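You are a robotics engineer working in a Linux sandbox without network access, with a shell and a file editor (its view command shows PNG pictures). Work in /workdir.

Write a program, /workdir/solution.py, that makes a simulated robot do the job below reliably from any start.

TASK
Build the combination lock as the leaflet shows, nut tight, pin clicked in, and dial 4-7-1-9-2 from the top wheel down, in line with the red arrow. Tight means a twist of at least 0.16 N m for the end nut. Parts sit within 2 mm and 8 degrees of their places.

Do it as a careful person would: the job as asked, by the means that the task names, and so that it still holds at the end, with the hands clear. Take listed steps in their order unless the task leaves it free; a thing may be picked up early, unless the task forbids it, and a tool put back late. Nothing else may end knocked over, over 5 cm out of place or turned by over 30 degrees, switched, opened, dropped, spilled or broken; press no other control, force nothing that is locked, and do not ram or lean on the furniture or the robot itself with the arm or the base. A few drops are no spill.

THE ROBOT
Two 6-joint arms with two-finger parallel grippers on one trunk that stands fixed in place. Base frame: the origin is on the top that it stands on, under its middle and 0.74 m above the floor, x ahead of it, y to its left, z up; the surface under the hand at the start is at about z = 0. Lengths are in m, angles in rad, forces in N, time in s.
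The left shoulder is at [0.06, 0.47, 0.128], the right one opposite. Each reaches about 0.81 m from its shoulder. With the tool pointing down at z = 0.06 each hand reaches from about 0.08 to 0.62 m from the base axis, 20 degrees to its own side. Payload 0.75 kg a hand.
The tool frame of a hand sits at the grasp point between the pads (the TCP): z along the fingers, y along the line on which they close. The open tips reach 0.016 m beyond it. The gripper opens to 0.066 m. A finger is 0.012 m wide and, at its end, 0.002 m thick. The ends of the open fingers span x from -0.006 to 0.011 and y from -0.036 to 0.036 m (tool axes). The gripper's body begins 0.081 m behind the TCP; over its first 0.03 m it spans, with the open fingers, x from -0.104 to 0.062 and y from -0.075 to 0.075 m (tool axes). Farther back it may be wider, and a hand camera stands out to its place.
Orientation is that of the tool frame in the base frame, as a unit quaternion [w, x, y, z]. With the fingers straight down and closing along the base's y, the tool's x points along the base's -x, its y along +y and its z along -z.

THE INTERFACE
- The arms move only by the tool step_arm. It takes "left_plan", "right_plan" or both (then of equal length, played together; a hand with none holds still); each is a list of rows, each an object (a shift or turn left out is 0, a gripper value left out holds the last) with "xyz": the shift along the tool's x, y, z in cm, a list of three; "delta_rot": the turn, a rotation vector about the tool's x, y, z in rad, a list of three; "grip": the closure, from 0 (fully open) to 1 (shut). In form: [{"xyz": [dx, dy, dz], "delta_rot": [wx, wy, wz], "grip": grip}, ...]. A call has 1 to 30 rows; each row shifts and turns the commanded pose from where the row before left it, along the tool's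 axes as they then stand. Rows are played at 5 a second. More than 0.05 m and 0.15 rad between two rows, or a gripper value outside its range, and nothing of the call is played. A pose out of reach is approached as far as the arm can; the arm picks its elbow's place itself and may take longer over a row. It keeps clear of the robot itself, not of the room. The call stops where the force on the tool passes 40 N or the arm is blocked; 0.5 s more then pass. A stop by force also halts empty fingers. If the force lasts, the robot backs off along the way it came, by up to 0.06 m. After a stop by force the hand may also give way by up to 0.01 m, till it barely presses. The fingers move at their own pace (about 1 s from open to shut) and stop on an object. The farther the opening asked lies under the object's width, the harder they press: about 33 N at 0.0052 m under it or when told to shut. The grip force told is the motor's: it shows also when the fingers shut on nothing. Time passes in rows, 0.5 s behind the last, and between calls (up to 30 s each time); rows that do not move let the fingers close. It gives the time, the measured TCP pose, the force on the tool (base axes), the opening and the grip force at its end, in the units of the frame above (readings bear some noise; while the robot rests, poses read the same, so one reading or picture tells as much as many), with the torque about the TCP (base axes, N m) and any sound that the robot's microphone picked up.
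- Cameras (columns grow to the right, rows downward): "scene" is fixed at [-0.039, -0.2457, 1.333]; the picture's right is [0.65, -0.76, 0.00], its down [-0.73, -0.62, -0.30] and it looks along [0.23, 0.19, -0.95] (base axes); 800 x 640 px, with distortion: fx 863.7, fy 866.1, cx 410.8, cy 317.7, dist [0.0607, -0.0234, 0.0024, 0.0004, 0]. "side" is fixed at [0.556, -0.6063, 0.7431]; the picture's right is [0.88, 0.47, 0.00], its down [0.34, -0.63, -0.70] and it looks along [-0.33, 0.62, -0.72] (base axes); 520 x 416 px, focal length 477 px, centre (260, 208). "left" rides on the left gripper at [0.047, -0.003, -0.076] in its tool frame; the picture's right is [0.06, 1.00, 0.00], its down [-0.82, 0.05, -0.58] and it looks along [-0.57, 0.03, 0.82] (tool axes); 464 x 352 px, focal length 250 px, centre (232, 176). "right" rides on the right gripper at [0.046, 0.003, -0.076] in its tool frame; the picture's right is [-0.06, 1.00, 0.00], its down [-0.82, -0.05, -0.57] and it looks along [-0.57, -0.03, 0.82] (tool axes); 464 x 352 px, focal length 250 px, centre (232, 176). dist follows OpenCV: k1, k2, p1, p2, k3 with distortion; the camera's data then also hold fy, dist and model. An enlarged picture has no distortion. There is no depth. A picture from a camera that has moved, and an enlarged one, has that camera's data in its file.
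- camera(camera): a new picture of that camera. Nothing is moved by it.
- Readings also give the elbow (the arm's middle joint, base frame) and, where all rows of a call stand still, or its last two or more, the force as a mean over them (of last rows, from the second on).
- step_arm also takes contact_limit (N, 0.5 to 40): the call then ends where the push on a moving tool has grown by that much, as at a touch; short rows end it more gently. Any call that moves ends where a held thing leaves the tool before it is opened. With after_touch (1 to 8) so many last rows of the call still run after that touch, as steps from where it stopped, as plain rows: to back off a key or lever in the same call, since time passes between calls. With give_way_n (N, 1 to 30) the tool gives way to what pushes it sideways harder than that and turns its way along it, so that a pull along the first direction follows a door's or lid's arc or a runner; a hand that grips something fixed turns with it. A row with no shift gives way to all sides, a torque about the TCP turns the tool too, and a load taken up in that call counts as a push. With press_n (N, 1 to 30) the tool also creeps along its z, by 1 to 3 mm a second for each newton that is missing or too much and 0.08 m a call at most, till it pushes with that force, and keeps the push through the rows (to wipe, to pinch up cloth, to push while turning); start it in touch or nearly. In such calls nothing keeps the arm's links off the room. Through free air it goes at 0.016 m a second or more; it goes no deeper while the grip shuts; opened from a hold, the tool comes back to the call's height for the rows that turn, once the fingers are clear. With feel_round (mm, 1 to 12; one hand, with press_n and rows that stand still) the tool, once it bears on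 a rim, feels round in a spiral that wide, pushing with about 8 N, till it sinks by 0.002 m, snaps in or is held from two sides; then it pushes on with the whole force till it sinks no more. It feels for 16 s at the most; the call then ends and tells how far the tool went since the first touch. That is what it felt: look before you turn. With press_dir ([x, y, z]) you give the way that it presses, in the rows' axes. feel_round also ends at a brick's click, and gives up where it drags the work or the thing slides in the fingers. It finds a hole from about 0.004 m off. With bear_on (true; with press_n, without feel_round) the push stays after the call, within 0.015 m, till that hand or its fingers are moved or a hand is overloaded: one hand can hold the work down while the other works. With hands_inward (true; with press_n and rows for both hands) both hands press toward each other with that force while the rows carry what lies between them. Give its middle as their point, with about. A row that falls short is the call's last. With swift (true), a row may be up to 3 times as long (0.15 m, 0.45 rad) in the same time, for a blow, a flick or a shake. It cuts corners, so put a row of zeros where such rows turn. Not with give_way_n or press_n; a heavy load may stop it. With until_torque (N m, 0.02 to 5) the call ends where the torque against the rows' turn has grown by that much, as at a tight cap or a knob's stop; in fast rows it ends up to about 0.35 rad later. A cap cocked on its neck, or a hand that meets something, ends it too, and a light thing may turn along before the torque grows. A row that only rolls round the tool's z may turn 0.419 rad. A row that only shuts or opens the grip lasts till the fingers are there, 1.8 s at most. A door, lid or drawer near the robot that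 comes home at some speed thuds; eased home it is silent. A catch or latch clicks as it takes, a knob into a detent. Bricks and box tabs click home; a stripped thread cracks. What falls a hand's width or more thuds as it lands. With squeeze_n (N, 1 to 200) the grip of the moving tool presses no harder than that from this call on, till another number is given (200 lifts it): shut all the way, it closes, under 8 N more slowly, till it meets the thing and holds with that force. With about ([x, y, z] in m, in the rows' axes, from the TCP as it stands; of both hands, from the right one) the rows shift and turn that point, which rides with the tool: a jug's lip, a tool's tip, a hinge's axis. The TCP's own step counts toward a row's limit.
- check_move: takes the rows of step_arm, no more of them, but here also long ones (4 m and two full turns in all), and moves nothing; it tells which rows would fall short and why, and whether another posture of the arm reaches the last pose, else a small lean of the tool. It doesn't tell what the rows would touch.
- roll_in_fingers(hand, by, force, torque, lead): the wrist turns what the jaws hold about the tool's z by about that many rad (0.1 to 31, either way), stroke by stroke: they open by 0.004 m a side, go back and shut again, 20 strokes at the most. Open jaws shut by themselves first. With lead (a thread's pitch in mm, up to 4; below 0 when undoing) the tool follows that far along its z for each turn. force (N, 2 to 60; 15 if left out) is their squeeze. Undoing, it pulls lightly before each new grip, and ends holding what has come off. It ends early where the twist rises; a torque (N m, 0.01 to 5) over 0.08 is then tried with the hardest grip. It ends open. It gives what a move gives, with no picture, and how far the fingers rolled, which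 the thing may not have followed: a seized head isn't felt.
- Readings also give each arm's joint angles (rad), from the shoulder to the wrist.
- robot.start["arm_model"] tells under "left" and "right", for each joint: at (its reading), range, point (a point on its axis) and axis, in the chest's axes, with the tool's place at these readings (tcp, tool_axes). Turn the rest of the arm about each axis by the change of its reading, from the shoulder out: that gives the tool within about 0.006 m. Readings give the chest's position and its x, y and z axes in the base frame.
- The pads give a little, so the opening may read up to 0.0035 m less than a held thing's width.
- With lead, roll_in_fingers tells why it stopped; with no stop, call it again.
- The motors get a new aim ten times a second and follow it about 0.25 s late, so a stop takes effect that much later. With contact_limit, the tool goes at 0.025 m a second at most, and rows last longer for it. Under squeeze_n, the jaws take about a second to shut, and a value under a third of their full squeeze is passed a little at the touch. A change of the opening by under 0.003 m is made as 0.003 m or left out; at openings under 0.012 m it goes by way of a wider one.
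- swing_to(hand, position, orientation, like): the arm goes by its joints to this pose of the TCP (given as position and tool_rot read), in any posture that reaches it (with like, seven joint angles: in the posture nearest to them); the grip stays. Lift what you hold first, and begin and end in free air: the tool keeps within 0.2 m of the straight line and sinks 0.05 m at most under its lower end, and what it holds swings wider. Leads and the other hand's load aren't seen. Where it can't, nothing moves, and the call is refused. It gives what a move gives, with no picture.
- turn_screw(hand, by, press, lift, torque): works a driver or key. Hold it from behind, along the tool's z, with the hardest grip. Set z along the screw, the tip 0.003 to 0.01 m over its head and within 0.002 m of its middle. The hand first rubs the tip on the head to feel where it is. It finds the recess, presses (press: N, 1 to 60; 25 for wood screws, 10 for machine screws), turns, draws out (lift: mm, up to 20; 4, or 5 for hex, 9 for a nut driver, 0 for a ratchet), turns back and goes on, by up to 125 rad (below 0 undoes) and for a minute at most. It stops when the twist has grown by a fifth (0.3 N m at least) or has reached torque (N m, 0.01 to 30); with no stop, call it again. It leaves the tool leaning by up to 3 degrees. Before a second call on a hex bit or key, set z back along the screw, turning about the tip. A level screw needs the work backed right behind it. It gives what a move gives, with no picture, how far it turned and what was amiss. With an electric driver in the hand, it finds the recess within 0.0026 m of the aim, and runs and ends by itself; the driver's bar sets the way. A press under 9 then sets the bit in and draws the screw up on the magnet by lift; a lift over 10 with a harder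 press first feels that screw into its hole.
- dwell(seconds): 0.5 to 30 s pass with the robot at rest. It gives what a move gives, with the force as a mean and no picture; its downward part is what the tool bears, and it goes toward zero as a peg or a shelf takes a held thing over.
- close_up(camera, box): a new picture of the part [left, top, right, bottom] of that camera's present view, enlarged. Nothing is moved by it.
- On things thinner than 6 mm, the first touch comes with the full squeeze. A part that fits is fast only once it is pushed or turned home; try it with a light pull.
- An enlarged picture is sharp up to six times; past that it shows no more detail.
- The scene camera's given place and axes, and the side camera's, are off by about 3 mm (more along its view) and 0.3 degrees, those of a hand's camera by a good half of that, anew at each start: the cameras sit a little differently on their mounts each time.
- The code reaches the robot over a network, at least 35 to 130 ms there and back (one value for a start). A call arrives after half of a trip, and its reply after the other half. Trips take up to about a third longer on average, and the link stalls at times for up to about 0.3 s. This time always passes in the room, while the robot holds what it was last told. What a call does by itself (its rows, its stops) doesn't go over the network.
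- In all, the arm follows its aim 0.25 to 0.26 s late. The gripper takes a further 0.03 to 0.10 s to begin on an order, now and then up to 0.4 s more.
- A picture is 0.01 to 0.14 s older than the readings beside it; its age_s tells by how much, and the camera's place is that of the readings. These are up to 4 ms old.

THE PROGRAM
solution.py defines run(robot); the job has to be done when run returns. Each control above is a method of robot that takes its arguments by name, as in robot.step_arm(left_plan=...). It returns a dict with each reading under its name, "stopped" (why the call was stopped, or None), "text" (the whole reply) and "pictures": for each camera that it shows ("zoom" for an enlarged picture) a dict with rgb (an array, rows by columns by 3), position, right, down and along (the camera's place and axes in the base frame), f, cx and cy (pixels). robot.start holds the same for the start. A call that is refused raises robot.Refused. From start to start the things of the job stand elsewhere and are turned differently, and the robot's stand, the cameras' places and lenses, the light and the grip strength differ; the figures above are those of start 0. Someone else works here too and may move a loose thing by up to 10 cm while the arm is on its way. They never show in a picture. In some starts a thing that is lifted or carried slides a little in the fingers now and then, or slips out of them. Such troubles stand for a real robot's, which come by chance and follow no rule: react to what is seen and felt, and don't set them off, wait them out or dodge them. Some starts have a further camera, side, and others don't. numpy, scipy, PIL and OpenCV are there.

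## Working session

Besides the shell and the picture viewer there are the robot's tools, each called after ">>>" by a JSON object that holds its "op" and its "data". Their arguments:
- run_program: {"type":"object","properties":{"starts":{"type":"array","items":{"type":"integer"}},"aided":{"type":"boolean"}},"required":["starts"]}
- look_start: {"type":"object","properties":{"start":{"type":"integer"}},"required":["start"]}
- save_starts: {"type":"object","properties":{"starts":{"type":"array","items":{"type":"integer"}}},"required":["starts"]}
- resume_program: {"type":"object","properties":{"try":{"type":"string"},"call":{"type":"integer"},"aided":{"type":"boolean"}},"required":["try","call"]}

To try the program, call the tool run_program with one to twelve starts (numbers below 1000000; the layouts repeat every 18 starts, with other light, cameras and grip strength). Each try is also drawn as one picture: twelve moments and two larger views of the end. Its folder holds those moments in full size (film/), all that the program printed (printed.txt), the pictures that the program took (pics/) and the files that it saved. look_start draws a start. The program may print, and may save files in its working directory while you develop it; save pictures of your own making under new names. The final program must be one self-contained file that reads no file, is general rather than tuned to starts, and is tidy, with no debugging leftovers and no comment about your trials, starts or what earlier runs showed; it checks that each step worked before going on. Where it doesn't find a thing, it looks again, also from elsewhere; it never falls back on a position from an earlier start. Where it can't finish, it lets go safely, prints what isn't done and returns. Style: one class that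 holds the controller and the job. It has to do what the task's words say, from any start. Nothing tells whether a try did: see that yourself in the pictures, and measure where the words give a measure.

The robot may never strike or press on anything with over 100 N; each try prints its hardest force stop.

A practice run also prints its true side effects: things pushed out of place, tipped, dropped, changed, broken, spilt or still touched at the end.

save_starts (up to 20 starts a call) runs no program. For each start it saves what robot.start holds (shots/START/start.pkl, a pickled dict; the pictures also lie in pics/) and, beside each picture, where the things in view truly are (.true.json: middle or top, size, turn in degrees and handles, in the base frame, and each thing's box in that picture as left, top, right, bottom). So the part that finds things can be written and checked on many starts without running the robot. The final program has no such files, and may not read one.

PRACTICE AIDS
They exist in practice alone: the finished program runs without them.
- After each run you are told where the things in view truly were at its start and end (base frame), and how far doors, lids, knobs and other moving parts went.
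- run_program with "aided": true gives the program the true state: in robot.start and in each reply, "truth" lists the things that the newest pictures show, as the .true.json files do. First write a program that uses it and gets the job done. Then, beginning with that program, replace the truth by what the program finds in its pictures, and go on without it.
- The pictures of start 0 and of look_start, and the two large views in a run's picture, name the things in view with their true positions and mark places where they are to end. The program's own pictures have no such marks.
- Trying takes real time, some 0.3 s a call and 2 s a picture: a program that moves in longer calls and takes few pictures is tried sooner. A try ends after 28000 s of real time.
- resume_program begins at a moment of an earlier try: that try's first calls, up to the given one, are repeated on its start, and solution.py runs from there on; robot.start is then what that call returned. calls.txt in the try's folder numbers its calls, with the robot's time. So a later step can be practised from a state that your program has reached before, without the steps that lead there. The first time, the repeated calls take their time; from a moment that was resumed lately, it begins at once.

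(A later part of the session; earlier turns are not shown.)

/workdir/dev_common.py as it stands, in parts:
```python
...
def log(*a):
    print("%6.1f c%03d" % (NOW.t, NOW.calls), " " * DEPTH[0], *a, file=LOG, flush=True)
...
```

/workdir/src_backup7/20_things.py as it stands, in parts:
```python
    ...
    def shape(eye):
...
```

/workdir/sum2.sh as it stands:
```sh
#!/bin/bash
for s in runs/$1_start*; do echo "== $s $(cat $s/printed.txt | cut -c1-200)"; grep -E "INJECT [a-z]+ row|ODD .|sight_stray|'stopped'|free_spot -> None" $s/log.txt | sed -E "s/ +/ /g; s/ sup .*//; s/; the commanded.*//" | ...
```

>>> {"op": "run_program", "data": {"starts": [226,227,232,234,235,236,237,238,239,240], "aided": true}}

```text
start 226: the program ran to its end; ended at 1195 s after 1135 calls; force stops 0; side effects: none; picture: runs/054_start226/film.png
truly, at the start (base frame, m): wheel hub middle [0.404, 0.261, 0.006], turned -63.0 degrees; number wheel middle [0.537, -0.288, 0.004], turned 149.0 degrees; wheel hub middle [0.449, 0.348, 0.006], turned -126.0 degrees; number wheel middle [0.412, 0.014, 0.004], turned -14.0 degrees; wheel hub middle [0.168, -0.025, 0.006], turned 25.0 degrees; number wheel middle [0.089, -0.313, 0.004], turned 165.0 degrees; wheel hub middle [0.384, 0.149, 0.006], turned -26.0 degrees; number wheel middle [0.411, -0.31, 0.004], turned -153.0 degrees; wheel hub middle [0.277, 0.347, 0.006], turned 81.0 degrees; number wheel middle [0.232, -0.247, 0.004], turned -9.0 degrees; thrust collar middle [0.315, 0.252, 0.004], turned 176.0 degrees; end nut middle [0.28, -0.076, 0.005], turned -137.0 degrees; locking pin middle [0.366, -0.22, 0.044], turned -78.0 degrees; pin stand middle [0.366, -0.22, 0.017], turned -78.0 degrees;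 combination lock body middle [0.318, 0.02, 0.063], turned -90.0 degrees; combination lock leaflet middle [0.589, 0.035, 0.133], turned -88.0 degrees
truly, at the end (base frame, m): wheel hub middle [0.32, 0.02, 0.047], turned -94.0 degrees; number wheel middle [0.319, 0.02, 0.059], turned -53.0 degrees; wheel hub middle [0.32, 0.02, 0.091], turned -94.0 degrees; number wheel middle [0.32, 0.02, 0.048], turned -159.0 degrees; wheel hub middle [0.32, 0.02, 0.069], turned 86.0 degrees; number wheel middle [0.32, 0.02, 0.092], turned 125.0 degrees; wheel hub middle [0.32, 0.02, 0.08], turned -94.0 degrees; number wheel middle [0.32, 0.02, 0.081], turned 19.0 degrees; wheel hub middle [0.32, 0.02, 0.058], turned 86.0 degrees; number wheel middle [0.319, 0.02, 0.07], turned -127.0 degrees; thrust collar middle [0.32, 0.02, 0.101], turned 164.0 degrees; end nut middle [0.32, 0.02, 0.11], turned 133.0 degrees; locking pin middle [0.32, 0.02, 0.105], turned -69.0 degrees; pin stand middle [0.364, -0.221, 0.017], turned -78.0 degrees

start 227: the program ran to its end; ended at 1176 s after 1053 calls; force stops 0; side effects: none; picture: runs/054_start227/film.png
truly, at the start (base frame, m): wheel hub middle [0.17, 0.043, 0.006], turned -104.0 degrees; number wheel middle [0.259, -0.325, 0.004], turned -48.0 degrees; wheel hub middle [0.228, 0.138, 0.006], turned 98.0 degrees; number wheel middle [0.426, -0.036, 0.004], turned -113.0 degrees; wheel hub middle [0.287, 0.145, 0.006], turned 65.0 degrees; number wheel middle [0.208, -0.114, 0.004], turned 125.0 degrees; wheel hub middle [0.346, 0.131, 0.006], turned 67.0 degrees; number wheel middle [0.147, -0.045, 0.004], turned -117.0 degrees; wheel hub middle [0.423, 0.122, 0.006], turned -108.0 degrees; number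 wheel middle [0.305, -0.065, 0.004], turned -29.0 degrees; thrust collar middle [0.376, 0.351, 0.004], turned 54.0 degrees; end nut middle [0.313, 0.215, 0.005], turned 54.0 degrees; locking pin middle [0.317, -0.144, 0.044], turned -60.0 degrees; pin stand middle [0.317, -0.144, 0.017], turned -60.0 degrees; combination lock body middle [0.318, 0.02, 0.063], turned -90.0 degrees; combination lock leaflet middle [0.59, 0.02, 0.133], turned -90.0 degrees
truly, at the end (base frame, m): wheel hub middle [0.32, 0.02, 0.047], turned -94.0 degrees; number wheel middle [0.32, 0.02, 0.081], turned 16.0 degrees; wheel hub middle [0.32, 0.02, 0.069], turned 86.0 degrees; number wheel middle [0.319, 0.02, 0.059], turned -52.0 degrees; wheel hub middle [0.32, 0.02, 0.08], turned 86.0 degrees; number wheel middle [0.32, 0.02, 0.07], turned -126.0 degrees; wheel hub middle [0.32, 0.02, 0.058], turned 86.0 degrees; number wheel middle [0.319, 0.02, 0.048], turned -160.0 degrees; wheel hub middle [0.32, 0.02, 0.091], turned -94.0 degrees; number wheel middle [0.32, 0.02, 0.092], turned 123.0 degrees; thrust collar middle [0.32, 0.02, 0.101], turned 26.0 degrees; end nut middle [0.32, 0.02, 0.11], turned 56.0 degrees; locking pin middle [0.32, 0.02, 0.105], turned -57.0 degrees

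start 232: the program ran to its end; ended at 1304 s after 1533 calls; force stops 0; side effects: none; picture: runs/054_start232/film.png
truly, at the start (base frame, m): wheel hub middle [0.262, 0.233, 0.006], turned -128.0 degrees; number wheel middle [0.176, -0.371, 0.004], turned -63.0 degrees; wheel hub middle [0.398, 0.083, 0.006], turned 39.0 degrees; number wheel middle [0.174, -0.113, 0.004], turned -154.0 degrees; wheel hub middle [0.135, -0.017, 0.006], turned 35.0 degrees; number wheel middle [0.182, -0.222, 0.004], turned 52.0 degrees; wheel hub middle [0.335, 0.31, 0.006], turned -122.0 degrees; number wheel middle [0.299, -0.197, 0.004], turned 55.0 degrees; wheel hub middle [0.374, -0.174, 0.006], turned 39.0 degrees; number wheel middle [0.317, 0.026, 0.004], turned 59.0 degrees; thrust collar middle [0.208, -0.032, 0.004], turned -21.0 degrees; end nut middle [0.328, 0.184, 0.005], turned -63.0 degrees; locking pin middle [0.314, -0.31, 0.044], turned -107.0 degrees; combination lock body middle [0.318, -0.08, 0.063], turned -90.0 degrees; combination lock leaflet middle [0.571, -0.084, 0.133], turned -90.0 degrees; pin stand middle [0.314, -0.31, 0.017], turned -107.0 degrees
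truly, at the end (base frame, m): wheel hub middle [0.319, -0.08, 0.069], turned -90.0 degrees; number wheel middle [0.32, -0.08, 0.081], turned 31.0 degrees; wheel hub middle [0.319, -0.08, 0.08], turned 90.0 degrees; number wheel middle [0.32, -0.08, 0.048], turned -155.0 degrees; wheel hub middle [0.319, -0.08, 0.058], turned 90.0 degrees; number wheel middle [0.319, -0.08, 0.059], turned -52.0 degrees; wheel hub middle [0.32, -0.08, 0.091], turned -95.0 degrees; number wheel middle [0.319, -0.08, 0.07], turned -122.0 degrees; wheel hub middle [0.319, -0.08, 0.047], turned 89.0 degrees; number wheel middle [0.32, -0.08, 0.092], turned 118.0 degrees; thrust collar middle [0.32, -0.08, 0.101], turned 5.0 degrees; end nut middle [0.32, -0.08, 0.11], turned -102.0 degrees; locking pin middle [0.278, -0.082, 0.012], turned 162.0 degrees; pin stand middle [0.312, -0.311, 0.017], turned -107.0 degrees
Not done: the pin does not get to its place; left to do: pin, dialling.

start 234: the program ran to its end; ended at 1248 s after 1080 calls; force stops 0; side effects: none; picture: runs/054_start234/film.png
truly, at the start (base frame, m): wheel hub middle [0.322, 0.242, 0.006], turned -57.0 degrees; number wheel middle [0.407, 0.086, 0.004], turned -135.0 degrees; wheel hub middle [0.395, 0.234, 0.006], turned 40.0 degrees; number wheel middle [0.293, 0.079, 0.004], turned -29.0 degrees; wheel hub middle [0.279, 0.351, 0.006], turned 167.0 degrees; number wheel middle [0.357, -0.168, 0.004], turned 96.0 degrees; wheel hub middle [0.509, -0.063, 0.006], turned 76.0 degrees; number wheel middle [0.259, -0.339, 0.004], turned -116.0 degrees; wheel hub middle [0.294, -0.036, 0.006], turned -97.0 degrees; number wheel middle [0.286, -0.256, 0.004], turned -62.0 degrees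; thrust collar middle [0.479, 0.087, 0.004], turned 59.0 degrees; end nut middle [0.323, 0.162, 0.005], turned 141.0 degrees; locking pin middle [0.403, -0.274, 0.044], turned -86.0 degrees; pin stand middle [0.403, -0.274, 0.017], turned -86.0 degrees; combination lock body middle [0.368, -0.03, 0.063], turned -90.0 degrees; combination lock leaflet middle [0.649, -0.01, 0.133], turned -89.0 degrees
truly, at the end (base frame, m): wheel hub middle [0.369, -0.03, 0.069], turned -94.0 degrees; number wheel middle [0.37, -0.03, 0.092], turned 127.0 degrees; wheel hub middle [0.369, -0.03, 0.091], turned 93.0 degrees; number wheel middle [0.369, -0.03, 0.081], turned 21.0 degrees; wheel hub middle [0.369, -0.03, 0.08], turned 93.0 degrees; number wheel middle [0.37, -0.03, 0.048], turned -159.0 degrees; wheel hub middle [0.369, -0.03, 0.058], turned -94.0 degrees; number wheel middle [0.369, -0.03, 0.07], turned -127.0 degrees; wheel hub middle [0.369, -0.03, 0.047], turned -94.0 degrees; number wheel middle [0.37, -0.03, 0.059], turned -52.0 degrees; thrust collar middle [0.37, -0.03, 0.101], turned 104.0 degrees; end nut middle [0.369, -0.03, 0.11], turned 91.0 degrees; locking pin middle [0.369, -0.03, 0.105], turned -64.0 degrees; pin stand middle [0.402, -0.275, 0.017], turned -86.0 degrees

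start 235: the program ran to its end; ended at 960 s after 881 calls; force stops 0; side effects: none; picture: runs/054_start235/film.png
truly, at the start (base frame, m): wheel hub middle [0.194, 0.034, 0.006], turned -9.0 degrees; number wheel middle [0.146, 0.095, 0.004], turned 43.0 degrees; wheel hub middle [0.503, 0.388, 0.006], turned 142.0 degrees; number wheel middle [0.237, 0.119, 0.004], turned 125.0 degrees; wheel hub middle [0.44, 0.122, 0.006], turned 160.0 degrees; number wheel middle [0.436, 0.026, 0.004], turned -63.0 degrees; wheel hub middle [0.356, 0.018, 0.006], turned -70.0 degrees; number wheel middle [0.249, -0.162, 0.004], turned 12.0 degrees; wheel hub middle [0.278, 0.506, 0.006], turned 160.0 degrees; number wheel middle [0.256, -0.038, 0.004], turned -51.0 degrees; thrust collar middle [0.235, 0.179, 0.004], turned 7.0 degrees; end nut middle [0.239, 0.372, 0.005], turned 124.0 degrees; locking pin middle [0.36, -0.088, 0.044], turned -79.0 degrees; combination lock body middle [0.318, 0.12, 0.063], turned -90.0 degrees; pin stand middle [0.36, -0.088, 0.017], turned -79.0 degrees; combination lock leaflet middle [0.587, 0.068, 0.133], turned -93.0 degrees
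truly, at the end (base frame, m): wheel hub middle [0.32, 0.12, 0.091], turned 92.0 degrees; number wheel middle [0.319, 0.12, 0.059], turned -53.0 degrees; number wheel middle [0.319, 0.12, 0.07], turned -130.0 degrees; wheel hub middle [0.32, 0.12, 0.08], turned 85.0 degrees; number wheel middle [0.32, 0.12, 0.081], turned 15.0 degrees; wheel hub middle [0.32, 0.12, 0.069], turned -95.0 degrees; number wheel middle [0.32, 0.12, 0.092], turned 124.0 degrees; wheel hub middle [0.32, 0.12, 0.047], turned 85.0 degrees; number wheel middle [0.319, 0.12, 0.048], turned -160.0 degrees; thrust collar middle [0.319, 0.12, 0.101], turned -15.0 degrees; end nut middle [0.32, 0.12, 0.11], turned 118.0 degrees; locking pin middle [0.32, 0.12, 0.105], turned 35.0 degrees

start 236: the program ran to its end; ended at 1149 s after 1000 calls; force stops 0; side effects: none; picture: runs/054_start236/film.png
truly, at the start (base frame, m): wheel hub middle [0.34, 0.255, 0.006], turned 135.0 degrees; number wheel middle [0.076, -0.019, 0.004], turned 88.0 degrees; wheel hub middle [0.217, 0.322, 0.006], turned -115.0 degrees; number wheel middle [0.234, -0.134, 0.004], turned 169.0 degrees; wheel hub middle [0.106, 0.062, 0.006], turned -58.0 degrees; number wheel middle [0.289, -0.313, 0.004], turned 42.0 degrees; wheel hub middle [0.249, 0.164, 0.006], turned 172.0 degrees; number wheel middle [0.147, -0.253, 0.004], turned -117.0 degrees; wheel hub middle [0.335, 0.175, 0.006], turned -23.0 degrees; number wheel middle [0.328, 0.013, 0.004], turned 14.0 degrees; thrust collar middle [-0.02, 0.283, 0.004], turned -121.0 degrees; end nut middle [0.017, 0.145, 0.005], turned -21.0 degrees; locking pin middle [0.229, -0.235, 0.044], turned -96.0 degrees; combination lock leaflet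 middle [0.488, 0.038, 0.133], turned -89.0 degrees; combination lock body middle [0.218, 0.02, 0.063], turned -90.0 degrees; pin stand middle [0.229, -0.235, 0.017], turned -96.0 degrees
truly, at the end (base frame, m): wheel hub middle [0.22, 0.02, 0.058], turned 86.0 degrees; number wheel middle [0.22, 0.02, 0.092], turned 125.0 degrees; wheel hub middle [0.22, 0.02, 0.069], turned -94.0 degrees; number wheel middle [0.219, 0.02, 0.059], turned -51.0 degrees; wheel hub middle [0.22, 0.02, 0.047], turned -94.0 degrees; number wheel middle [0.22, 0.02, 0.07], turned -125.0 degrees; wheel hub middle [0.22, 0.02, 0.091], turned 93.0 degrees; number wheel middle [0.22, 0.02, 0.081], turned 17.0 degrees; wheel hub middle [0.22, 0.02, 0.08], turned -94.0 degrees; number wheel middle [0.219, 0.02, 0.048], turned -158.0 degrees; thrust collar middle [0.22, 0.02, 0.101], turned -40.0 degrees; end nut middle [0.219, 0.02, 0.11], turned 3.0 degrees; locking pin middle [0.219, 0.02, 0.105], turned 105.0 degrees; pin stand middle [0.228, -0.236, 0.017], turned -97.0 degrees

start 237: the program ran to its end; ended at 1184 s after 1132 calls; force stops 0; side effects: none; picture: runs/054_start237/film.png
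truly, at the start (base frame, m): wheel hub middle [0.399, 0.168, 0.006], turned 69.0 degrees; number wheel middle [0.273, -0.544, 0.004], turned -40.0 degrees; wheel hub middle [0.379, 0.018, 0.006], turned -96.0 degrees; number wheel middle [0.403, -0.456, 0.004], turned -36.0 degrees; wheel hub middle [0.253, -0.013, 0.006], turned -84.0 degrees; number wheel middle [0.331, -0.468, 0.004], turned -56.0 degrees; wheel hub middle [0.406, 0.073, 0.006], turned -74.0 degrees; number wheel middle [0.417, -0.042, 0.004], turned 140.0 degrees; wheel hub middle [0.515, 0.129, 0.006], turned -107.0 degrees; number wheel middle [0.415, -0.219, 0.004], turned 36.0 degrees; thrust collar middle [0.246, -0.139, 0.004], turned 8.0 degrees; end nut middle [0.342, 0.086, 0.005], turned -44.0 degrees; locking pin middle [0.381, -0.346, 0.044], turned -77.0 degrees; combination lock body middle [0.318, -0.13, 0.063], turned -90.0 degrees; pin stand middle [0.381, -0.346, 0.017], turned -77.0 degrees; combination lock leaflet middle [0.574, -0.145, 0.133], turned -88.0 degrees
truly, at the end (base frame, m): wheel hub middle [0.32, -0.129, 0.069], turned 87.0 degrees; number wheel middle [0.32, -0.129, 0.048], turned -158.0 degrees; wheel hub middle [0.32, -0.129, 0.047], turned -93.0 degrees; number wheel middle [0.32, -0.129, 0.07], turned -127.0 degrees; wheel hub middle [0.32, -0.129, 0.091], turned 88.0 degrees; number wheel middle [0.32, -0.129, 0.059], turned -51.0 degrees; wheel hub middle [0.32, -0.129, 0.058], turned -93.0 degrees; number wheel middle [0.32, -0.129, 0.081], turned 19.0 degrees; wheel hub middle [0.32, -0.129, 0.08], turned -93.0 degrees; number wheel middle [0.32, -0.129, 0.092], turned 125.0 degrees; thrust collar middle [0.32, -0.129, 0.101], turned -94.0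 degrees; end nut middle [0.32, -0.13, 0.11], turned -60.0 degrees; locking pin middle [0.32, -0.13, 0.105], turned 120.0 degrees; pin stand middle [0.379, -0.346, 0.017], turned -77.0 degrees

start 238: the program ran to its end; ended at 1333 s after 1243 calls; force stops 0; side effects: none; picture: runs/054_start238/film.png
truly, at the start (base frame, m): wheel hub middle [0.403, 0.111, 0.006], turned -137.0 degrees; number wheel middle [0.152, -0.312, 0.004], turned -2.0 degrees; wheel hub middle [0.175, 0.171, 0.006], turned -12.0 degrees; number wheel middle [0.16, -0.076, 0.004], turned -41.0 degrees; wheel hub middle [0.163, -0.01, 0.006], turned 149.0 degrees; number wheel middle [0.311, -0.312, 0.004], turned 5.0 degrees; wheel hub middle [0.232, 0.01, 0.006], turned -111.0 degrees; number wheel middle [0.341, -0.126, 0.004], turned 61.0 degrees; wheel hub middle [0.38, -0.033, 0.006], turned -100.0 degrees; number wheel middle [0.273, -0.447, 0.004], turned -103.0 degrees; thrust collar middle [0.333, 0.021, 0.004], turned -18.0 degrees; end nut middle [0.2, 0.101, 0.005], turned 166.0 degrees; locking pin middle [0.245, -0.182, 0.044], turned -95.0 degrees; combination lock body middle [0.268, -0.08, 0.063], turned -90.0 degrees; pin stand middle [0.245, -0.182, 0.017], turned -95.0 degrees; combination lock leaflet middle [0.553, -0.099, 0.133], turned -90.0 degrees
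truly, at the end (base frame, m): wheel hub middle [0.269, -0.08, 0.08], turned -93.0 degrees; number wheel middle [0.27, -0.08, 0.048], turned -160.0 degrees; wheel hub middle [0.269, -0.08, 0.091], turned -93.0 degrees; number wheel middle [0.27, -0.08, 0.07], turned -122.0 degrees; number wheel middle [0.27, -0.08, 0.092], turned 127.0 degrees; wheel hub middle [0.269, -0.08, 0.069], turned -93.0 degrees; number wheel middle [0.269, -0.08, 0.081], turned 22.0 degrees; wheel hub middle [0.269, -0.08, 0.047], turned -95.0 degrees; number wheel middle [0.269, -0.08, 0.059], turned -53.0 degrees; thrust collar middle [0.27, -0.08, 0.101], turned 0.0 degrees; end nut middle [0.269, -0.08, 0.11], turned -173.0 degrees; locking pin middle [0.27, -0.08, 0.105], turned -104.0 degrees; pin stand middle [0.244, -0.186, 0.017], turned -97.0 degrees

start 239: the program did not end by itself; ended at 863 s after 861 calls; force stops 0; side effects: none; picture: runs/054_start239/film.png
truly, at the start (base frame, m): wheel hub middle [0.074, 0.26, 0.006], turned 26.0 degrees; number wheel middle [0.178, -0.103, 0.004], turned 30.0 degrees; wheel hub middle [0.225, 0.351, 0.006], turned 28.0 degrees; number wheel middle [0.255, -0.251, 0.004], turned 156.0 degrees; wheel hub middle [-0.03, 0.319, 0.006], turned 15.0 degrees; number wheel middle [-0.068, -0.287, 0.004], turned -5.0 degrees; wheel hub middle [0.279, 0.339, 0.006], turned 92.0 degrees; number wheel middle [0.104, -0.143, 0.004], turned 168.0 degrees; wheel hub middle [0.079, 0.144, 0.006], turned 88.0 degrees; number wheel middle [0.208, 0.05, 0.004], turned 12.0 degrees; thrust collar middle [0.205, 0.123, 0.004], turned 120.0 degrees; end nut middle [-0.085, 0.07, 0.005], turned -99.0 degrees; locking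 pin middle [0.128, -0.239, 0.044], turned -123.0 degrees; combination lock leaflet middle [0.39, 0.051, 0.133], turned -89.0 degrees; combination lock body middle [0.118, 0.02, 0.063], turned -90.0 degrees; pin stand middle [0.128, -0.239, 0.017], turned -123.0 degrees
truly, at the end (base frame, m): wheel hub middle [0.12, 0.02, 0.091], turned -90.0 degrees; number wheel middle [0.12, 0.019, 0.059], turned -51.0 degrees; number wheel middle [0.12, 0.02, 0.048], turned -154.0 degrees; number wheel middle [0.12, 0.02, 0.07], turned -120.0 degrees; wheel hub middle [0.12, 0.02, 0.058], turned 89.0 degrees; number wheel middle [0.12, 0.02, 0.081], turned 31.0 degrees; number wheel middle [0.095, -0.09, 0.004], turned -77.0 degrees; thrust collar middle [0.205, 0.123, 0.004], turned 120.0 degrees; end nut middle [-0.085, 0.07, 0.005], turned -99.0 degrees; locking pin middle [0.128, -0.239, 0.044], turned -123.0 degrees; pin stand middle [0.128, -0.239, 0.017], turned -123.0 degrees

start 240: the program ran to its end; ended at 1528 s after 1602 calls; force stops 0; side effects: none; picture: runs/054_start240/film.png
truly, at the start (base frame, m): wheel hub middle [0.342, 0.343, 0.006], turned 60.0 degrees; number wheel middle [0.259, -0.097, 0.004], turned 92.0 degrees; wheel hub middle [0.453, 0.135, 0.006], turned -133.0 degrees; number wheel middle [0.168, -0.268, 0.004], turned 53.0 degrees; wheel hub middle [0.294, 0.221, 0.006], turned 22.0 degrees; number wheel middle [0.44, -0.121, 0.004], turned -126.0 degrees; wheel hub middle [0.383, 0.075, 0.006], turned -44.0 degrees; number wheel middle [0.216, -0.403, 0.004], turned 55.0 degrees; wheel hub middle [0.522, 0.24, 0.006], turned 116.0 degrees; number wheel middle [0.503, -0.163, 0.004], turned -125.0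 degrees; thrust collar middle [0.47, -0.028, 0.004], turned -93.0 degrees; end nut middle [0.237, 0.111, 0.005], turned -47.0 degrees; locking pin middle [0.491, -0.257, 0.044], turned -62.0 degrees; combination lock body middle [0.368, -0.03, 0.063], turned -90.0 degrees; pin stand middle [0.491, -0.257, 0.017], turned -62.0 degrees; combination lock leaflet middle [0.646, -0.046, 0.133], turned -90.0 degrees
truly, at the end (base frame, m): wheel hub middle [0.369, -0.03, 0.08], turned 90.0 degrees; number wheel middle [0.369, -0.03, 0.059], turned -52.0 degrees; wheel hub middle [0.369, -0.03, 0.069], turned -94.0 degrees; number wheel middle [0.369, -0.031, 0.048], turned -160.0 degrees; wheel hub middle [0.369, -0.03, 0.091], turned 90.0 degrees; number wheel middle [0.369, -0.03, 0.081], turned 17.0 degrees; wheel hub middle [0.369, -0.03, 0.058], turned -94.0 degrees; number wheel middle [0.369, -0.031, 0.07], turned -129.0 degrees; wheel hub middle [0.369, -0.03, 0.047], turned 86.0 degrees; number wheel middle [0.369, -0.03, 0.092], turned 123.0 degrees; thrust collar middle [0.369, -0.03, 0.101], turned -91.0 degrees; end nut middle [0.369, -0.03, 0.11], turned -176.0 degrees; locking pin middle [0.369, -0.03, 0.105], turned -1.0 degrees
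```

```bash
cd /workdir; cat runs/054_start239/printed.txt | tail -5; tail -4 runs/054_start239/calls.txt | cut -c1-200; F='s/ +/ /g; s/ sag \[[^]]*\]//; s/ sup .*//'; tail -32 runs/054_start239/log.txt | grep -vE "steer|settle" | sed -E "$F" | cut -c1-170; ls -la --time-style=full-iso runs/054_start239/ | grep -vE "jpg|state_" | tail -12 | cut -c24-; grep -h "DONE" runs/054_start239/log.txt | tail -1; free -m; df -h /workdir /tmp
```

```text
858 861.5 s close_up
859 861.6 s close_up
860 861.7 s close_up
861 863.0 s camera
 829.5 c820 lower -> -0.0000 
 830.5 c821 grip -> None gap 33.0 z 13.5
 831.9 c822 pick -> True 
 831.9 c822 lay_down right
 843.7 c825 travel -> True z 76.0 miss [-0.2 -2.6 0.9 -0.3 0.2 -0.2] F [1.2 0.5 1.9] gap 33.0
 843.7 c825 lower right [89.5 -88.1 46.9]
 847.0 c828 lower -> 0.0012 
 847.0 c828 let_go right 0.0350
 848.0 c829 grip -> None gap 45.9 z 47.9
 849.3 c830 lay_down -> True 
 849.3 c830 best_grasp -> None 
 849.3 c830 empty_hands
 849.3 c830 survey
 849.3 c830 park left 0.4500
 849.3 c830 park right 0.4500
 857.8 c833 travel -> True z 237.1 miss [ 1.8 -4.6 8.4 -2.1 -0.4 -0.3] F [ 2.1 0. -2.5] gap 45.9
 857.8 c850 tiles -> (namespace(rgb=array([[[136, 134, 117],
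 [136, 134, 1 scene
 857.8 c850 park left 0.4500
 857.8 c850 park right 0.4500
 857.8 c860 tiles -> (namespace(rgb=array([[[140, 137, 122],
 [138, 135, 1 side
 857.8 c860 survey -> None lock [120.5 20.1 0.0] leaflet [297.2 44.9 0.0] pin[113.3 -237.1 6.0] collar[191.6 122.8 0.0] nut[-97.0 71.6 0.0] wheel[95.8 -90.5 0.0]
 857.8 c861 ODD
 857.8 c861 fetch wheel
ent         0 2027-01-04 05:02:10.171229041 +0000 printed.txt
ent    116324 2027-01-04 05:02:09.755201558 +0000 solution.py
ent  26117395 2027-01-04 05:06:34.956954812 +0000 tiles_c266_scene.pkl
ent  26117395 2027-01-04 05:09:52.484960919 +0000 tiles_c430_scene.pkl
ent   6492798 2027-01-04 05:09:57.455318788 +0000 tiles_c440_side.pkl
ent  26117395 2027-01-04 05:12:34.408965926 +0000 tiles_c562_scene.pkl
ent  26117395 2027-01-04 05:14:51.580970167 +0000 tiles_c656_scene.pkl
ent  26117395 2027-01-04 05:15:51.764972028 +0000 tiles_c706_scene.pkl
ent  26117395 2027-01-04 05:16:52.372973901 +0000 tiles_c753_scene.pkl
ent  26117395 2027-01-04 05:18:00.788976017 +0000 tiles_c805_scene.pkl
ent  26117395 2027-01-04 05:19:10.724978179 +0000 tiles_c850_scene.pkl
ent   6492798 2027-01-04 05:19:18.741792104 +0000 tiles_c860_side.pkl
 583.1 c607  add_part -> None DONE 8 hub real 708
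               total        used        free      shared  buff/cache   available
Mem:            3984         398        2729          13        1128        3586
Swap:              0           0           0
Filesystem      Size  Used Avail Use% Mounted on
/dev/vda        252G   79G  2.2G  98% /
/dev/vda        252G   79G  2.2G  98% /
```

```bash
cd /workdir && for n in 232 240; do s=runs/054_start$n; echo "== $s"; grep -E "INJECT [a-z]+ row|ODD .|sight_stray|'stopped'" $s/log.txt | sed -E "s/ +/ /g; s/ sup .*//; s/; the commanded.*//" | cut -c1-130 | uniq -f2 | head -20; done
```

```text
== runs/054_start232
 94.0 c094 INJECT wheel row 11 of 33
 676.7 c982 INJECT collar row 6 of 12
 780.0 c1073 INJECT nut row 8 of 12
1009.3 c1242 INJECT pin row 7 of 10
1028.1 c1271 ODD locking pin [0.278, -0.082, 0.012] tilt 95 z [-0.003, 0.026];
1043.7 c1274 sight_stray -> True d158 waist [273.09 -93.07 9.23] axis [-0.33 -0.94 -0.08] tilt 95
1057.9 c1300 ODD locking pin [0.278, -0.082, 0.012] tilt 95 z [-0.003, 0.026];
1073.2 c1303 sight_stray -> True d160 waist [273.2 -93.08 9.31] axis [-0.33 -0.94 -0.09] tilt 95
1088.8 c1330 ODD locking pin [0.278, -0.082, 0.012] tilt 95 z [-0.003, 0.026];
1105.2 c1333 sight_stray -> True d162 waist [272.94 -93.02 9.54] axis [-0.33 -0.94 -0.08] tilt 95
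1119.5 c1359 ODD locking pin [0.278, -0.082, 0.012] tilt 95 z [-0.003, 0.026];
1135.0 c1362 sight_stray -> True d164 waist [273.01 -92.76 9.12] axis [-0.33 -0.94 -0.09] tilt 95
1149.2 c1388 ODD locking pin [0.278, -0.082, 0.012] tilt 95 z [-0.003, 0.026];
1164.5 c1391 sight_stray -> True d166 waist [273.16 -92.53 9.13] axis [-0.33 -0.94 -0.08] tilt 95
1178.7 c1417 ODD locking pin [0.278, -0.082, 0.012] tilt 95 z [-0.003, 0.026];
1193.4 c1420 sight_stray -> True d168 waist [273.4 -92.7 9.04] axis [-0.33 -0.94 -0.08] tilt 95
1207.3 c1446 ODD locking pin [0.278, -0.082, 0.012] tilt 95 z [-0.003, 0.026];
1222.1 c1449 sight_stray -> True d170 waist [273.04 -93.09 9.26] axis [-0.33 -0.94 -0.08] tilt 95
1235.9 c1475 ODD locking pin [0.278, -0.082, 0.012] tilt 95 z [-0.003, 0.026];
1250.8 c1478 sight_stray -> True d172 waist [273.09 -93.06 9.16] axis [-0.33 -0.94 -0.08] tilt 95
== runs/054_start240
 365.3 c378 INJECT wheel row 1 of 11
 469.1 c513 INJECT hub row 8 of 15
 850.2 c932 INJECT nut row 2 of 19
 866.4 c961 ODD end nut [0.228, 0.002, 0.005] tilt 180 z [0.0, 0.01];
 877.1 c964 sight_stray -> True d171 waist [229.45 2.84 1.55] axis [-0. 0. 1.] tilt 0
 891.0 c991 ODD end nut [0.228, 0.002, 0.005] tilt 180 z [0.0, 0.01];
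 903.5 c995 sight_stray -> True d173 waist [227.74 9.08 2.75] axis [-0.11 -0.28 0.95] tilt 18
 906.8 c998 sight_stray -> True d175 waist [227.41 7.5 4.18] axis [-0. -0. 1.] tilt 0
 910.4 c1001 sight_stray -> True d177 waist [227.09 7.64 4.13] axis [-0. -0. 1.] tilt 0
 942.1 c1037 sight_stray -> True d179 waist [259.97 -59.83 3.61] axis [-0. -0. 1.] tilt 0
 976.7 c1074 sight_stray -> True d181 waist [262.03 16.54 3.5 ] axis [-0. 0. 1.] tilt 0
1013.7 c1115 sight_stray -> True d183 waist [259.43 -17.72 4.03] axis [-0. -0. 1.] tilt 0
1035.3 c1149 ODD end nut [0.261, -0.065, 0.005] tilt 180 z [0.0, 0.01];
1046.3 c1152 sight_stray -> True d185 waist [260.67 -59.01 3.87] axis [-0. -0. 1.] tilt 0
1070.3 c1188 ODD end nut [0.26, -0.025, 0.005] tilt 180 z [0.0, 0.01];
1207.1 c1296 INJECT pin row 7 of 11
1222.2 c1325 ODD locking pin [0.36, -0.199, 0.009] tilt 90 z [-0.002, 0.02];
1235.6 c1329 sight_stray -> True d200 waist [ 339.55 -185.47 7.44] axis [-0.97 0.24 -0. ] tilt 90
1261.7 c1365 ODD locking pin [0.264, -0.143, 0.009] tilt 90 z [-0.004, 0.021];
1273.3 c1368 sight_stray -> True d203 waist [ 260.29 -114.84 7.31] axis [-0.17 0.99 0. ] tilt 90
```

```bash
cd /workdir && find runs -name 'state_*.pkl' ! -name 'state_00_*' ! -path 'runs/054_start232/state_11*' ! -path 'runs/054_start240/state_10*' ! -path 'runs/053_start23[12]/state_11*' -delete; find runs \( -name 'state_*.pkl' -o -name 'tiles_*.pkl' \) ! -path 'runs/048*' ! -path 'runs/05[34]*' -delete; df -h /workdir | tail -1; sed -n 68,135p src/10_vis.py; sed -n 228,269p src/10_vis.py; sed -n 24,46p src/30_survey.py
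```

```text
/dev/vda        252G   22G   60G  27% /

# ---------------------------------------------------------------- pictures

def make_view(picture):
    axes = np.array([picture["right"], picture["down"], picture["along"]], float).T
    rgb = np.asarray(picture["rgb"])
    return Record(rgb=rgb, frame=pose(picture["position"], Rotation.from_matrix(axes).as_matrix()),
                  focal=np.array([picture["f"], picture.get("fy", picture["f"])], float),
                  centre=np.array([picture["cx"], picture["cy"]], float) - 0.5,
                  dist=picture.get("dist"), size=np.array(rgb.shape[1::-1]),
                  tone=cv2.GaussianBlur(np.sqrt(rgb.astype(np.float32) + 4), (0, 0), 0.8),
                  free=np.ones(rgb.shape[:2], np.uint8))


def project(view, points):
    local = (np.asarray(points) - view.frame[:3, 3]) @ view.frame[:3, :3]
    xy = local[..., :2] / np.maximum(local[..., 2:], 1e-3)
    if view.dist is not None:
        k1, k2, p1, p2, k3 = view.dist
        x, y = xy[..., 0], xy[..., 1]
        rr = np.minimum(x * x + y * y, 1.0)
        gain = 1 + rr * (k1 + rr * (k2 + rr * k3))
        xy = np.stack([x * gain + 2 * p1 * x * y + p2 * (rr + 2 * x * x),
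                       y * gain + p1 * (rr + 2 * y * y) + 2 * p2 * x * y], -1)
    return xy * view.focal + view.centre


def sample(image, pixels):
    grid = np.asarray(pixels, np.float32)
    flat = grid.reshape(len(grid), -1, 2)
    values = cv2.remap(image, flat, None, cv2.INTER_LINEAR, borderMode=cv2.BORDER_REPLICATE)
    return values.reshape(grid.shape[:-1] + image.shape[2:])


def in_sight(view, pixels, margin=2):
    inside = np.all((pixels > margin) & (pixels < view.size - 1 - margin), axis=-1)
    cells = np.clip(np.round(pixels).astype(int), 0, view.size - 1)
    return inside & (view.free[cells[..., 1], cells[..., 0]] > 0)


# ---------------------------------------------------------------- edge models
# A shape has curves (rows of point and tangent) and solids that hide them; sizes are given in mm.

def circle(radius, z, count=48, start=0.0, end=2 * np.pi):
    angle = start + (np.arange(count) + 0.5) * (end - start) / count
    c, s, zero = np.cos(angle), np.sin(angle), np.zeros(count)
    return np.c_[radius * c * MM, radius * s * MM, zero + z * MM, -s, c, zero]


def line(a, b, count=10):
    a, b = np.array(a, float), np.array(b, float)
    share = (np.arange(count)[:, None] + 0.5) / count
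    return np.c_[(a + (b - a) * share) * MM, np.tile(unit(b - a), (count, 1))]


def rectangle(half_x, half_y, z, count=10):
    corners = [(half_x, half_y, z), (-half_x, half_y, z), (-half_x, -half_y, z), (half_x, -half_y, z)]
    return np.vstack([line(corners[i - 1], corners[i], count) for i in range(4)])


def double_d(radius, half_flat, z, count=14):
    """Outline of a round with flats that face +x and -x."""
    y, angle = np.sqrt(radius ** 2 - half_flat ** 2) - 0.7, np.arccos(half_flat / radius) + 0.1
    return np.vstack([line((half_flat, -y, z), (half_flat, y, z), count),
                      line((-half_flat, -y, z), (-half_flat, y, z), count),
                      circle(radius, z, count, angle, np.pi - angle),
                      circle(radius, z, count, -angle, angle - np.pi)])

        frame = nudge(frame, step)
    agree = weights * (abs(misses - rows @ step) < 1.2)
    return Record(frame=frame, covariance=np.linalg.inv(information), count=len(misses),
                  support=agree.sum() / max(len(misses), 20), weakest=np.linalg.eigvalsh(agree * across.T @ across)[0])


def edge_field(view, shrink):
    """Edge strength across each of twelve directions, in a picture made smaller by shrink."""
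    small = cv2.resize(view.tone, None, fx=1 / shrink, fy=1 / shrink, interpolation=cv2.INTER_AREA)
    free = cv2.resize(view.free, small.shape[1::-1], interpolation=cv2.INTER_NEAREST)
    gx, gy = (cv2.Sobel(small, cv2.CV_32F, *order, scale=1 / 8) for order in ((1, 0), (0, 1)))
    xx, xy, yy = (gx * gx).sum(2), (gx * gy).sum(2), (gy * gy).sum(2)
    strength = np.sqrt(xx + yy)
    direction = np.arctan2(2 * xy, xx - yy)
    level = strength ** 2 / (strength ** 2 + 0.25 ** 2) * free
    return [cv2.GaussianBlur(level * (np.exp(5 * (np.cos(direction - np.pi * k / 6) - 1)) - 0.18),
                             (0, 0), 0.8).astype(np.float32) for k in range(12)]


def search_shape(view, shape, frames, reach, shrink=2):
    """Slides each candidate pose across the picture by up to reach (m); returns the best and its score."""
    field = edge_field(view, shrink)
    depth = carry(invert(view.frame), frames[0][:3, 3])[2]
    span = int(np.clip(reach / depth * view.focal[0] / shrink, 2, 120))
    padded = [np.pad(layer, 2 * span + 1) for layer in field]
    best_score, best = -1.0, frames[0]
    for frame in frames:
        _, pixels, normals = outline(view, shape, frame)
        cells = np.round((pixels + 0.5) / shrink - 0.5).astype(int) + span + 1
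        layers = np.round(np.arctan2(normals[:, 1], normals[:, 0]) / (np.pi / 12)).astype(int) % 12
        usable = np.all((cells >= 0) & (cells < np.array(padded[0].shape[::-1]) - 2 * span), 1)
        total = np.zeros((2 * span + 1,) * 2, np.float32)
        for (x, y), layer in zip(cells[usable], layers[usable]):
            total += padded[layer][y:y + 2 * span + 1, x:x + 2 * span + 1]
        y, x = np.unravel_index(total.argmax(), total.shape)
        score = total[y, x] / max(len(cells), 1)
        if score > best_score:
            local = carry(invert(view.frame), frame[:3, 3])
            shift = np.r_[(np.array([x, y]) - span) * shrink / view.focal * local[2], 0]
            swing = view.frame[:3, :3] @ np.cross(unit(local), unit(local + shift))
            best_score, best = score, nudge(frame, np.r_[view.frame[:3, :3] @ shift, swing])
    return best, best_score
def crop(view, point, extent):
    """The part of a view within extent of a point."""
    half = extent / np.linalg.norm(point - view.frame[:3, 3]) * view.focal[0]
    low = np.clip(project(view, point) - half, 0, view.size - 16).astype(int)
    high = np.clip(project(view, point) + half, low + 16, view.size).astype(int)
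    cut = (slice(low[1], high[1]), slice(low[0], high[0]))
    return Record(**{**vars(view), "rgb": view.rgb[cut], "tone": view.tone[cut], "free": view.free[cut],
                     "centre": view.centre - low, "size": high - low})


def from_above(view, height, cell):
    """The view laid on a level plane: its points, their colours, and which of them are seen."""
    rays = np.c_[(view.size * [[0, 0], [1, 0], [0, 1], [1, 1]] - view.centre) / view.focal, np.ones(4)]
    rays = rays @ view.frame[:3, :3].T
    corners = view.frame[:2, 3] + rays[:, :2] * (height - view.frame[2, 3]) / np.minimum(rays[:, 2:], -0.05)
    low = np.clip(corners.min(0), TABLE[0], TABLE[1] - 0.02)
    high = np.clip(corners.max(0), low + 0.02, TABLE[1])
    xs, ys = np.arange(low[0], high[0], cell), np.arange(low[1], high[1], cell)
    grid = np.stack(np.meshgrid(xs, ys, height), -1)[:, :, 0]
    pixels = project(view, grid)
    return Record(grid=grid, tone=sample(view.tone, pixels), free=in_sight(view, pixels).astype(np.uint8))
```

```bash
cd /workdir && grep -n "rgb" src/*.py | cut -c1-100; F='s/ +/ /g; s/ sag \[[^]]*\]//'; awk '$1+0>1028 && $1+0<1050' runs/054_start232/log.txt | grep -vE "settle|scene$|park|empty_hands|ODD|tiles" | sed -E "$F" | cut -c1-170 | head -24; grep -E "sight_part" runs/054_start240/log.txt | awk '$1+0>800 && $1+0<1100' | sed -E "$F" | cut -c1-130;  python3 - <<'E'
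import cv2,glob,numpy as np
fs=[glob.glob('runs/054_start240/d%03d*.jpg'%n)[0] for n in (171,173,179)]+glob.glob('runs/054_start232/d158*.jpg')
cv2.imwrite('v/e33.png',np.hstack([cv2.resize(cv2.imread(f),(464,352)) for f in fs]))
E
```

```text
src/10_vis.py:73:    rgb = np.asarray(picture["rgb"])
src/10_vis.py:74:    return Record(rgb=rgb, frame=pose(picture["position"], Rotation.from_matrix(axe
src/10_vis.py:77:                  dist=picture.get("dist"), size=np.array(rgb.shape[1::-1]),
src/10_vis.py:78:                  tone=cv2.GaussianBlur(np.sqrt(rgb.astype(np.float32) + 4), (0, 0)
src/10_vis.py:79:                  free=np.ones(rgb.shape[:2], np.uint8))
src/30_survey.py:30:    return Record(**{**vars(view), "rgb": view.rgb[cut], "tone": view.tone[cut],
1028.1 c1253 travel -> True z 249.0 miss [-1.1 -1.6 -3.5 0.3 1.4 -0.3] F [ 4.8 -1.4 3.9] gap 34.1
1028.1 c1270 survey -> None lock [322.1 -70.6 0.0] leaflet [477.9 -73.3 0.0] pin[290.5 -36.0 13.9]
1028.1 c1271 fetch pin
1028.1 c1271 best_grasp -> None 
1028.1 c1271 best_grasp -> cost 1.60 right [290.5 -36.0 13.9] lean 0.27
1028.1 c1271 pick right pin False
1028.1 c1271 hover right pin False
1043.7 c1273 travel -> True z 49.1 miss [ 3.6 3.9 8.9 1.3 -0.8 -0.3] F [-5. -5.8 2. ] gap 38.0
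1043.7 c1273 hover -> cost 1.60 
1043.7 c1274 sight_stray -> True d158 waist [273.09 -93.07 9.23] axis [-0.33 -0.94 -0.08] tilt 95 sup [0.57 0.56 0.28 0.17 0.25 0.33 0.35 0.34]
1043.7 c1274 sight_part -> True sup 0.57/102 0.56/102 0.28/86 0.17/109 0.25/98 0.33/112 0.35/107 0.34/97 d159 res [-0.14 -0.01 0.54 -0.17 -0.1 -0.1 ] [293.0 -36.7 14.3] y
1045.9 c1275 steer -> True z 35.4 miss [-2.4 1.2 0.4 0.1 0.2 0.7] F [-0.7 2.5 3.2] gap 30.0
1047.0 c1276 steer -> True z 35.5 miss [-0.3 -0.2 -0.1 -0.3 -0.2 -0.1] F [ 1.8 3.7 -0.9] gap 30.0
1047.0 c1276 lower right [272.8 -93.9 19.3] 0.0090 0.0110
1048.2 c1277 steer -> True z 28.2 miss [-0.6 0.6 -1.7 -0.3 -0.1 0. ] F [-0.8 -1.8 11.5] gap 30.0
1049.7 c1278 steer -> True z 28.1 miss [-0.9 0.6 -8.9 -0.6 -0.3 0.1] F [-5.9 -8.7 24.6] gap 29.5
 821.2 c902 sight_part -> True sup 0.76/123 0.66/124 d163 res [ 0.25 -2.51 0.85 -2.4 0.38 -0.02] [235.4 117.3 0.0] yaw 0.3
 843.0 c924 sight_part -> True sup 0.90/124 0.81/124 d166 res [-1.05 -1.07 2.08 -2. 0.92 -0. ] [261.5 2.3 0.1] yaw -4.5
 877.1 c964 sight_part -> True sup 0.61/148 0.48/133 0.60/149 0.55/132 0.61/148 0.62/149 0.51/131 0.59/149 d172 res [-0.26 0.23 0.
 903.5 c995 sight_part -> True sup 0.65/132 0.65/130 0.65/131 0.67/130 0.68/129 0.68/130 0.67/129 0.68/130 d174 res [-0.04 -0.15 0
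 906.8 c998 sight_part -> True sup 0.60/128 0.75/148 0.76/148 0.57/131 0.51/148 0.75/148 0.76/148 0.77/148 d176 res [-0.04 -0.15 0
 910.4 c1001 sight_part -> True sup 0.81/148 0.79/148 0.65/129 0.61/132 0.63/128 0.65/133 0.80/148 0.77/148 d178 res [-0.04 -0.15 
 942.1 c1037 sight_part -> True sup 0.74/148 0.73/147 0.69/130 0.75/148 0.76/148 0.72/148 0.62/120 0.73/148 d180 res [-0.04 -0.15 
 976.7 c1074 sight_part -> True sup 0.57/148 0.60/148 0.62/148 0.58/148 0.61/148 0.56/148 0.61/148 0.46/133 d182 res [-0.26 0.23 0
1013.7 c1115 sight_part -> True sup 0.76/148 0.75/148 0.75/148 0.75/149 0.74/148 0.75/148 0.75/148 0.75/148 d184 res [-0.04 -0.15 
1046.3 c1152 sight_part -> True sup 0.50/148 0.62/129 0.66/135 0.78/148 0.68/132 0.65/128 0.67/133 0.78/149 d186 res [-0.04 -0.15 
1079.6 c1191 sight_part -> True sup 0.66/125 0.54/124 d187 res [-1.96 1.23 0.73 -0.75 2.64 -0.02] [259.5 -18.9 0.0] yaw -0.1
```

View /workdir/v/e33.png

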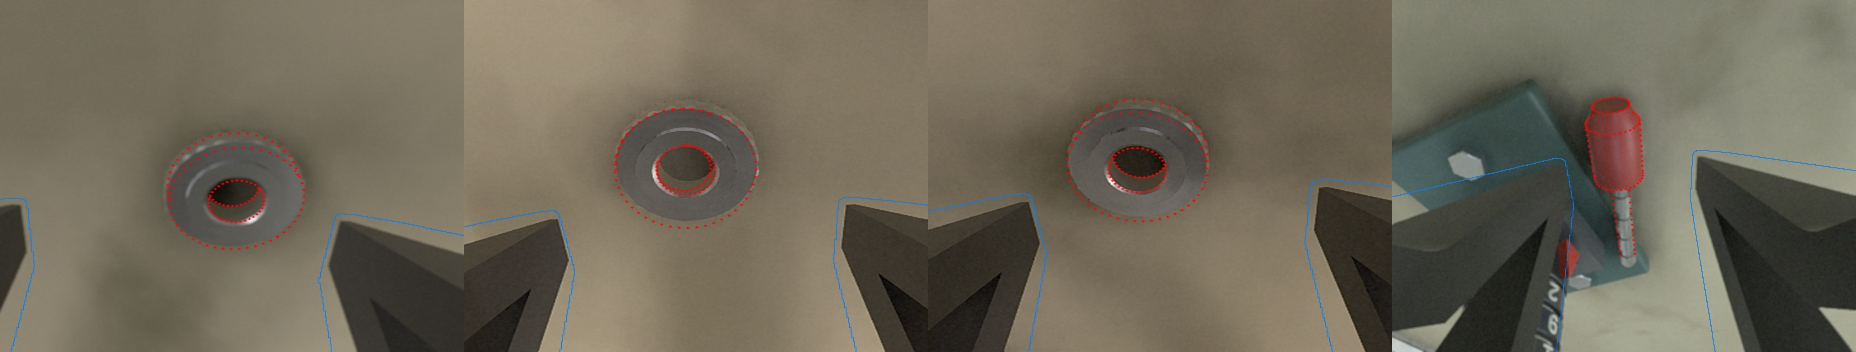

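```bash
cd /workdir && sed -n 1,104p src/20_things.py | grep -nE "def (ring|hub|nut|threaded)|PARTS =|\"nut\"|\"collar\"|SEATS =" ; sed -n 8,50p src/20_things.py; python3 - <<'E'
import cv2,glob,numpy as np,re
def part(run,after,word):
    on=False
    for l in open(run+'/log.txt'):
        try: t=float(l.split()[0])
        except: continue
        if t>after and 'fetch '+word in l: on=True
        if on and 'sight_part' in l: print(l[:110]); return glob.glob(run+'/%s_*.jpg'%re.search(r' (d\d+) ',l)[1])[0]
fs=[part('runs/054_start240',0,'nut'),part('runs/053_start231',890,'nut'),part('runs/053_start229',0,'collar'),part('runs/053_start229',725,'collar')]
def mid(f):
    im=cv2.imread(f); h,w=im.shape[:2]; return cv2.resize(im[h//4:3*h//4,w//4:3*w//4],(464,352),interpolation=cv2.INTER_CUBIC)
cv2.imwrite('v/e33.png',np.hstack([mid(f) for f in fs]))
E
```

```text
7:STACK = ["hub", "wheel"] * 5 + ["collar", "nut", "pin"]
8:SEATS = [FIRST_SEAT + STACK_PITCH * (k // 2) + 2 * (k % 2) for k in range(11)] + [105.0, 67.5]
13:def ring_shape(outer, top, foot, bore, bore_top):
19:def hub_shape(eye):
33:def threaded(shape, height):
77:PARTS = {
81:    "collar": Record(shape=ring_shape(17, 7.65, 17, 8.26, 7.33), radius=17, height=8, width=34, tips=1.2,
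83:    "nut": Record(shape=ring_shape(14.5, 10, 14.8, 5.97, 10), radius=15, height=10, width=30, tips=2.0,
SEATS = [FIRST_SEAT + STACK_PITCH * (k // 2) + 2 * (k % 2) for k in range(11)] + [105.0, 67.5]
KEYED = {"hub": np.pi, "wheel": 2 * np.pi}  # parts whose turn matters, and after what turn they are alike again
ARROW = [(-20.4, -5.2, 26.1), (-20.4, 0, 40.6), (-20.4, 5.2, 26.1)]


def ring_shape(outer, top, foot, bore, bore_top):
    curves = np.vstack([circle(outer, top), circle(foot, 0.4),
                        circle(bore, bore_top, 36), circle(bore, 0.4, 36)])
    return lambda eye: (curves, [tube(bore + 0.2, outer - 0.2, 0.3, top - 0.3)])


def hub_shape(eye):
    def body(x, y, z):
        solid = tube(0, 10.6, 0.6, 10.6)(x, y, z) | tube(0, 14.6, 0.6, 1.3)(x, y, z)
        return solid & ((abs(x) > 6.6) | (x * x + y * y > 8.6 ** 2))
    return np.vstack([circle(15, 1.4 if eye[2] > 0 else 0.2), circle(10.8, 3.0, 20), circle(10.8, 10.8, 40),
                      double_d(8.28, 6.29, 10.9, 12), double_d(8.28, 6.29, 0.55, 12)]), [body]


def pin_shape(eye):
    curves = [circle(6, 75, 24), circle(9, 69.5, 32), circle(9, 48.3, 32),
              flanks(eye, 9, 49, 69, 10), flanks(eye, 3.3, 4, 46, 14)]
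    return np.vstack(curves), [tube(0, 8.7, 48.3, 69.5), tube(0, 6, 69, 74.8)]


def threaded(shape, height):
    """A ring's shape where the spindle, with the ring at height on it, hides some of it."""
    spindle = [tube(0, 5.9, -height, SPINDLE_TOP - height), tube(0, 8, -height, 98 - height)]
    return lambda eye: (shape(eye)[0], shape(eye)[1] + spindle)


def plate_outline(eye, half_x=34, half_y=52, top=10.6, rounding=3.2):
    """The outline of a plate with rounded edges."""
    edges = []
    for normal, half, along, length in ((X_AXIS, half_x, Y_AXIS, half_y), (Y_AXIS, half_y, X_AXIS, half_x)):
        for out in (normal, -normal):
            near = eye @ out / MM > half
            core = out * (half - rounding) + Z_AXIS * (rounding - 1.2 if near else top - rounding)
            ray = eye / MM - core
            rim = core + rounding * unit(out * ray[2] - Z_AXIS * (ray @ out))
            edges.append(line(rim - along * (length - 4), rim + along * (length - 4), 16))
    return np.vstack(edges)

 821.2 c902     sight_part -> True sup 0.76/123 0.66/124 d163 res [ 0.25 -2.51  0.85 -2.4   0.38 -0.02] [235.4
 904.8 c888     sight_part -> True sup 0.66/124 0.49/124 d154 res [-0.72 -0.17  1.56  2.65  2.01  0.01] [220.7
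 706.4 c748     sight_part -> True sup 0.98/124 0.97/124 d153 res [ 0.1   0.58  1.41 -0.07 -0.04 -0.02] [450.2
 739.5 c792     sight_part -> True sup 0.96/124 0.95/123 d159 res [ 0.32  0.66  1.03 -0.21  0.24 -0.02] [463.2
```

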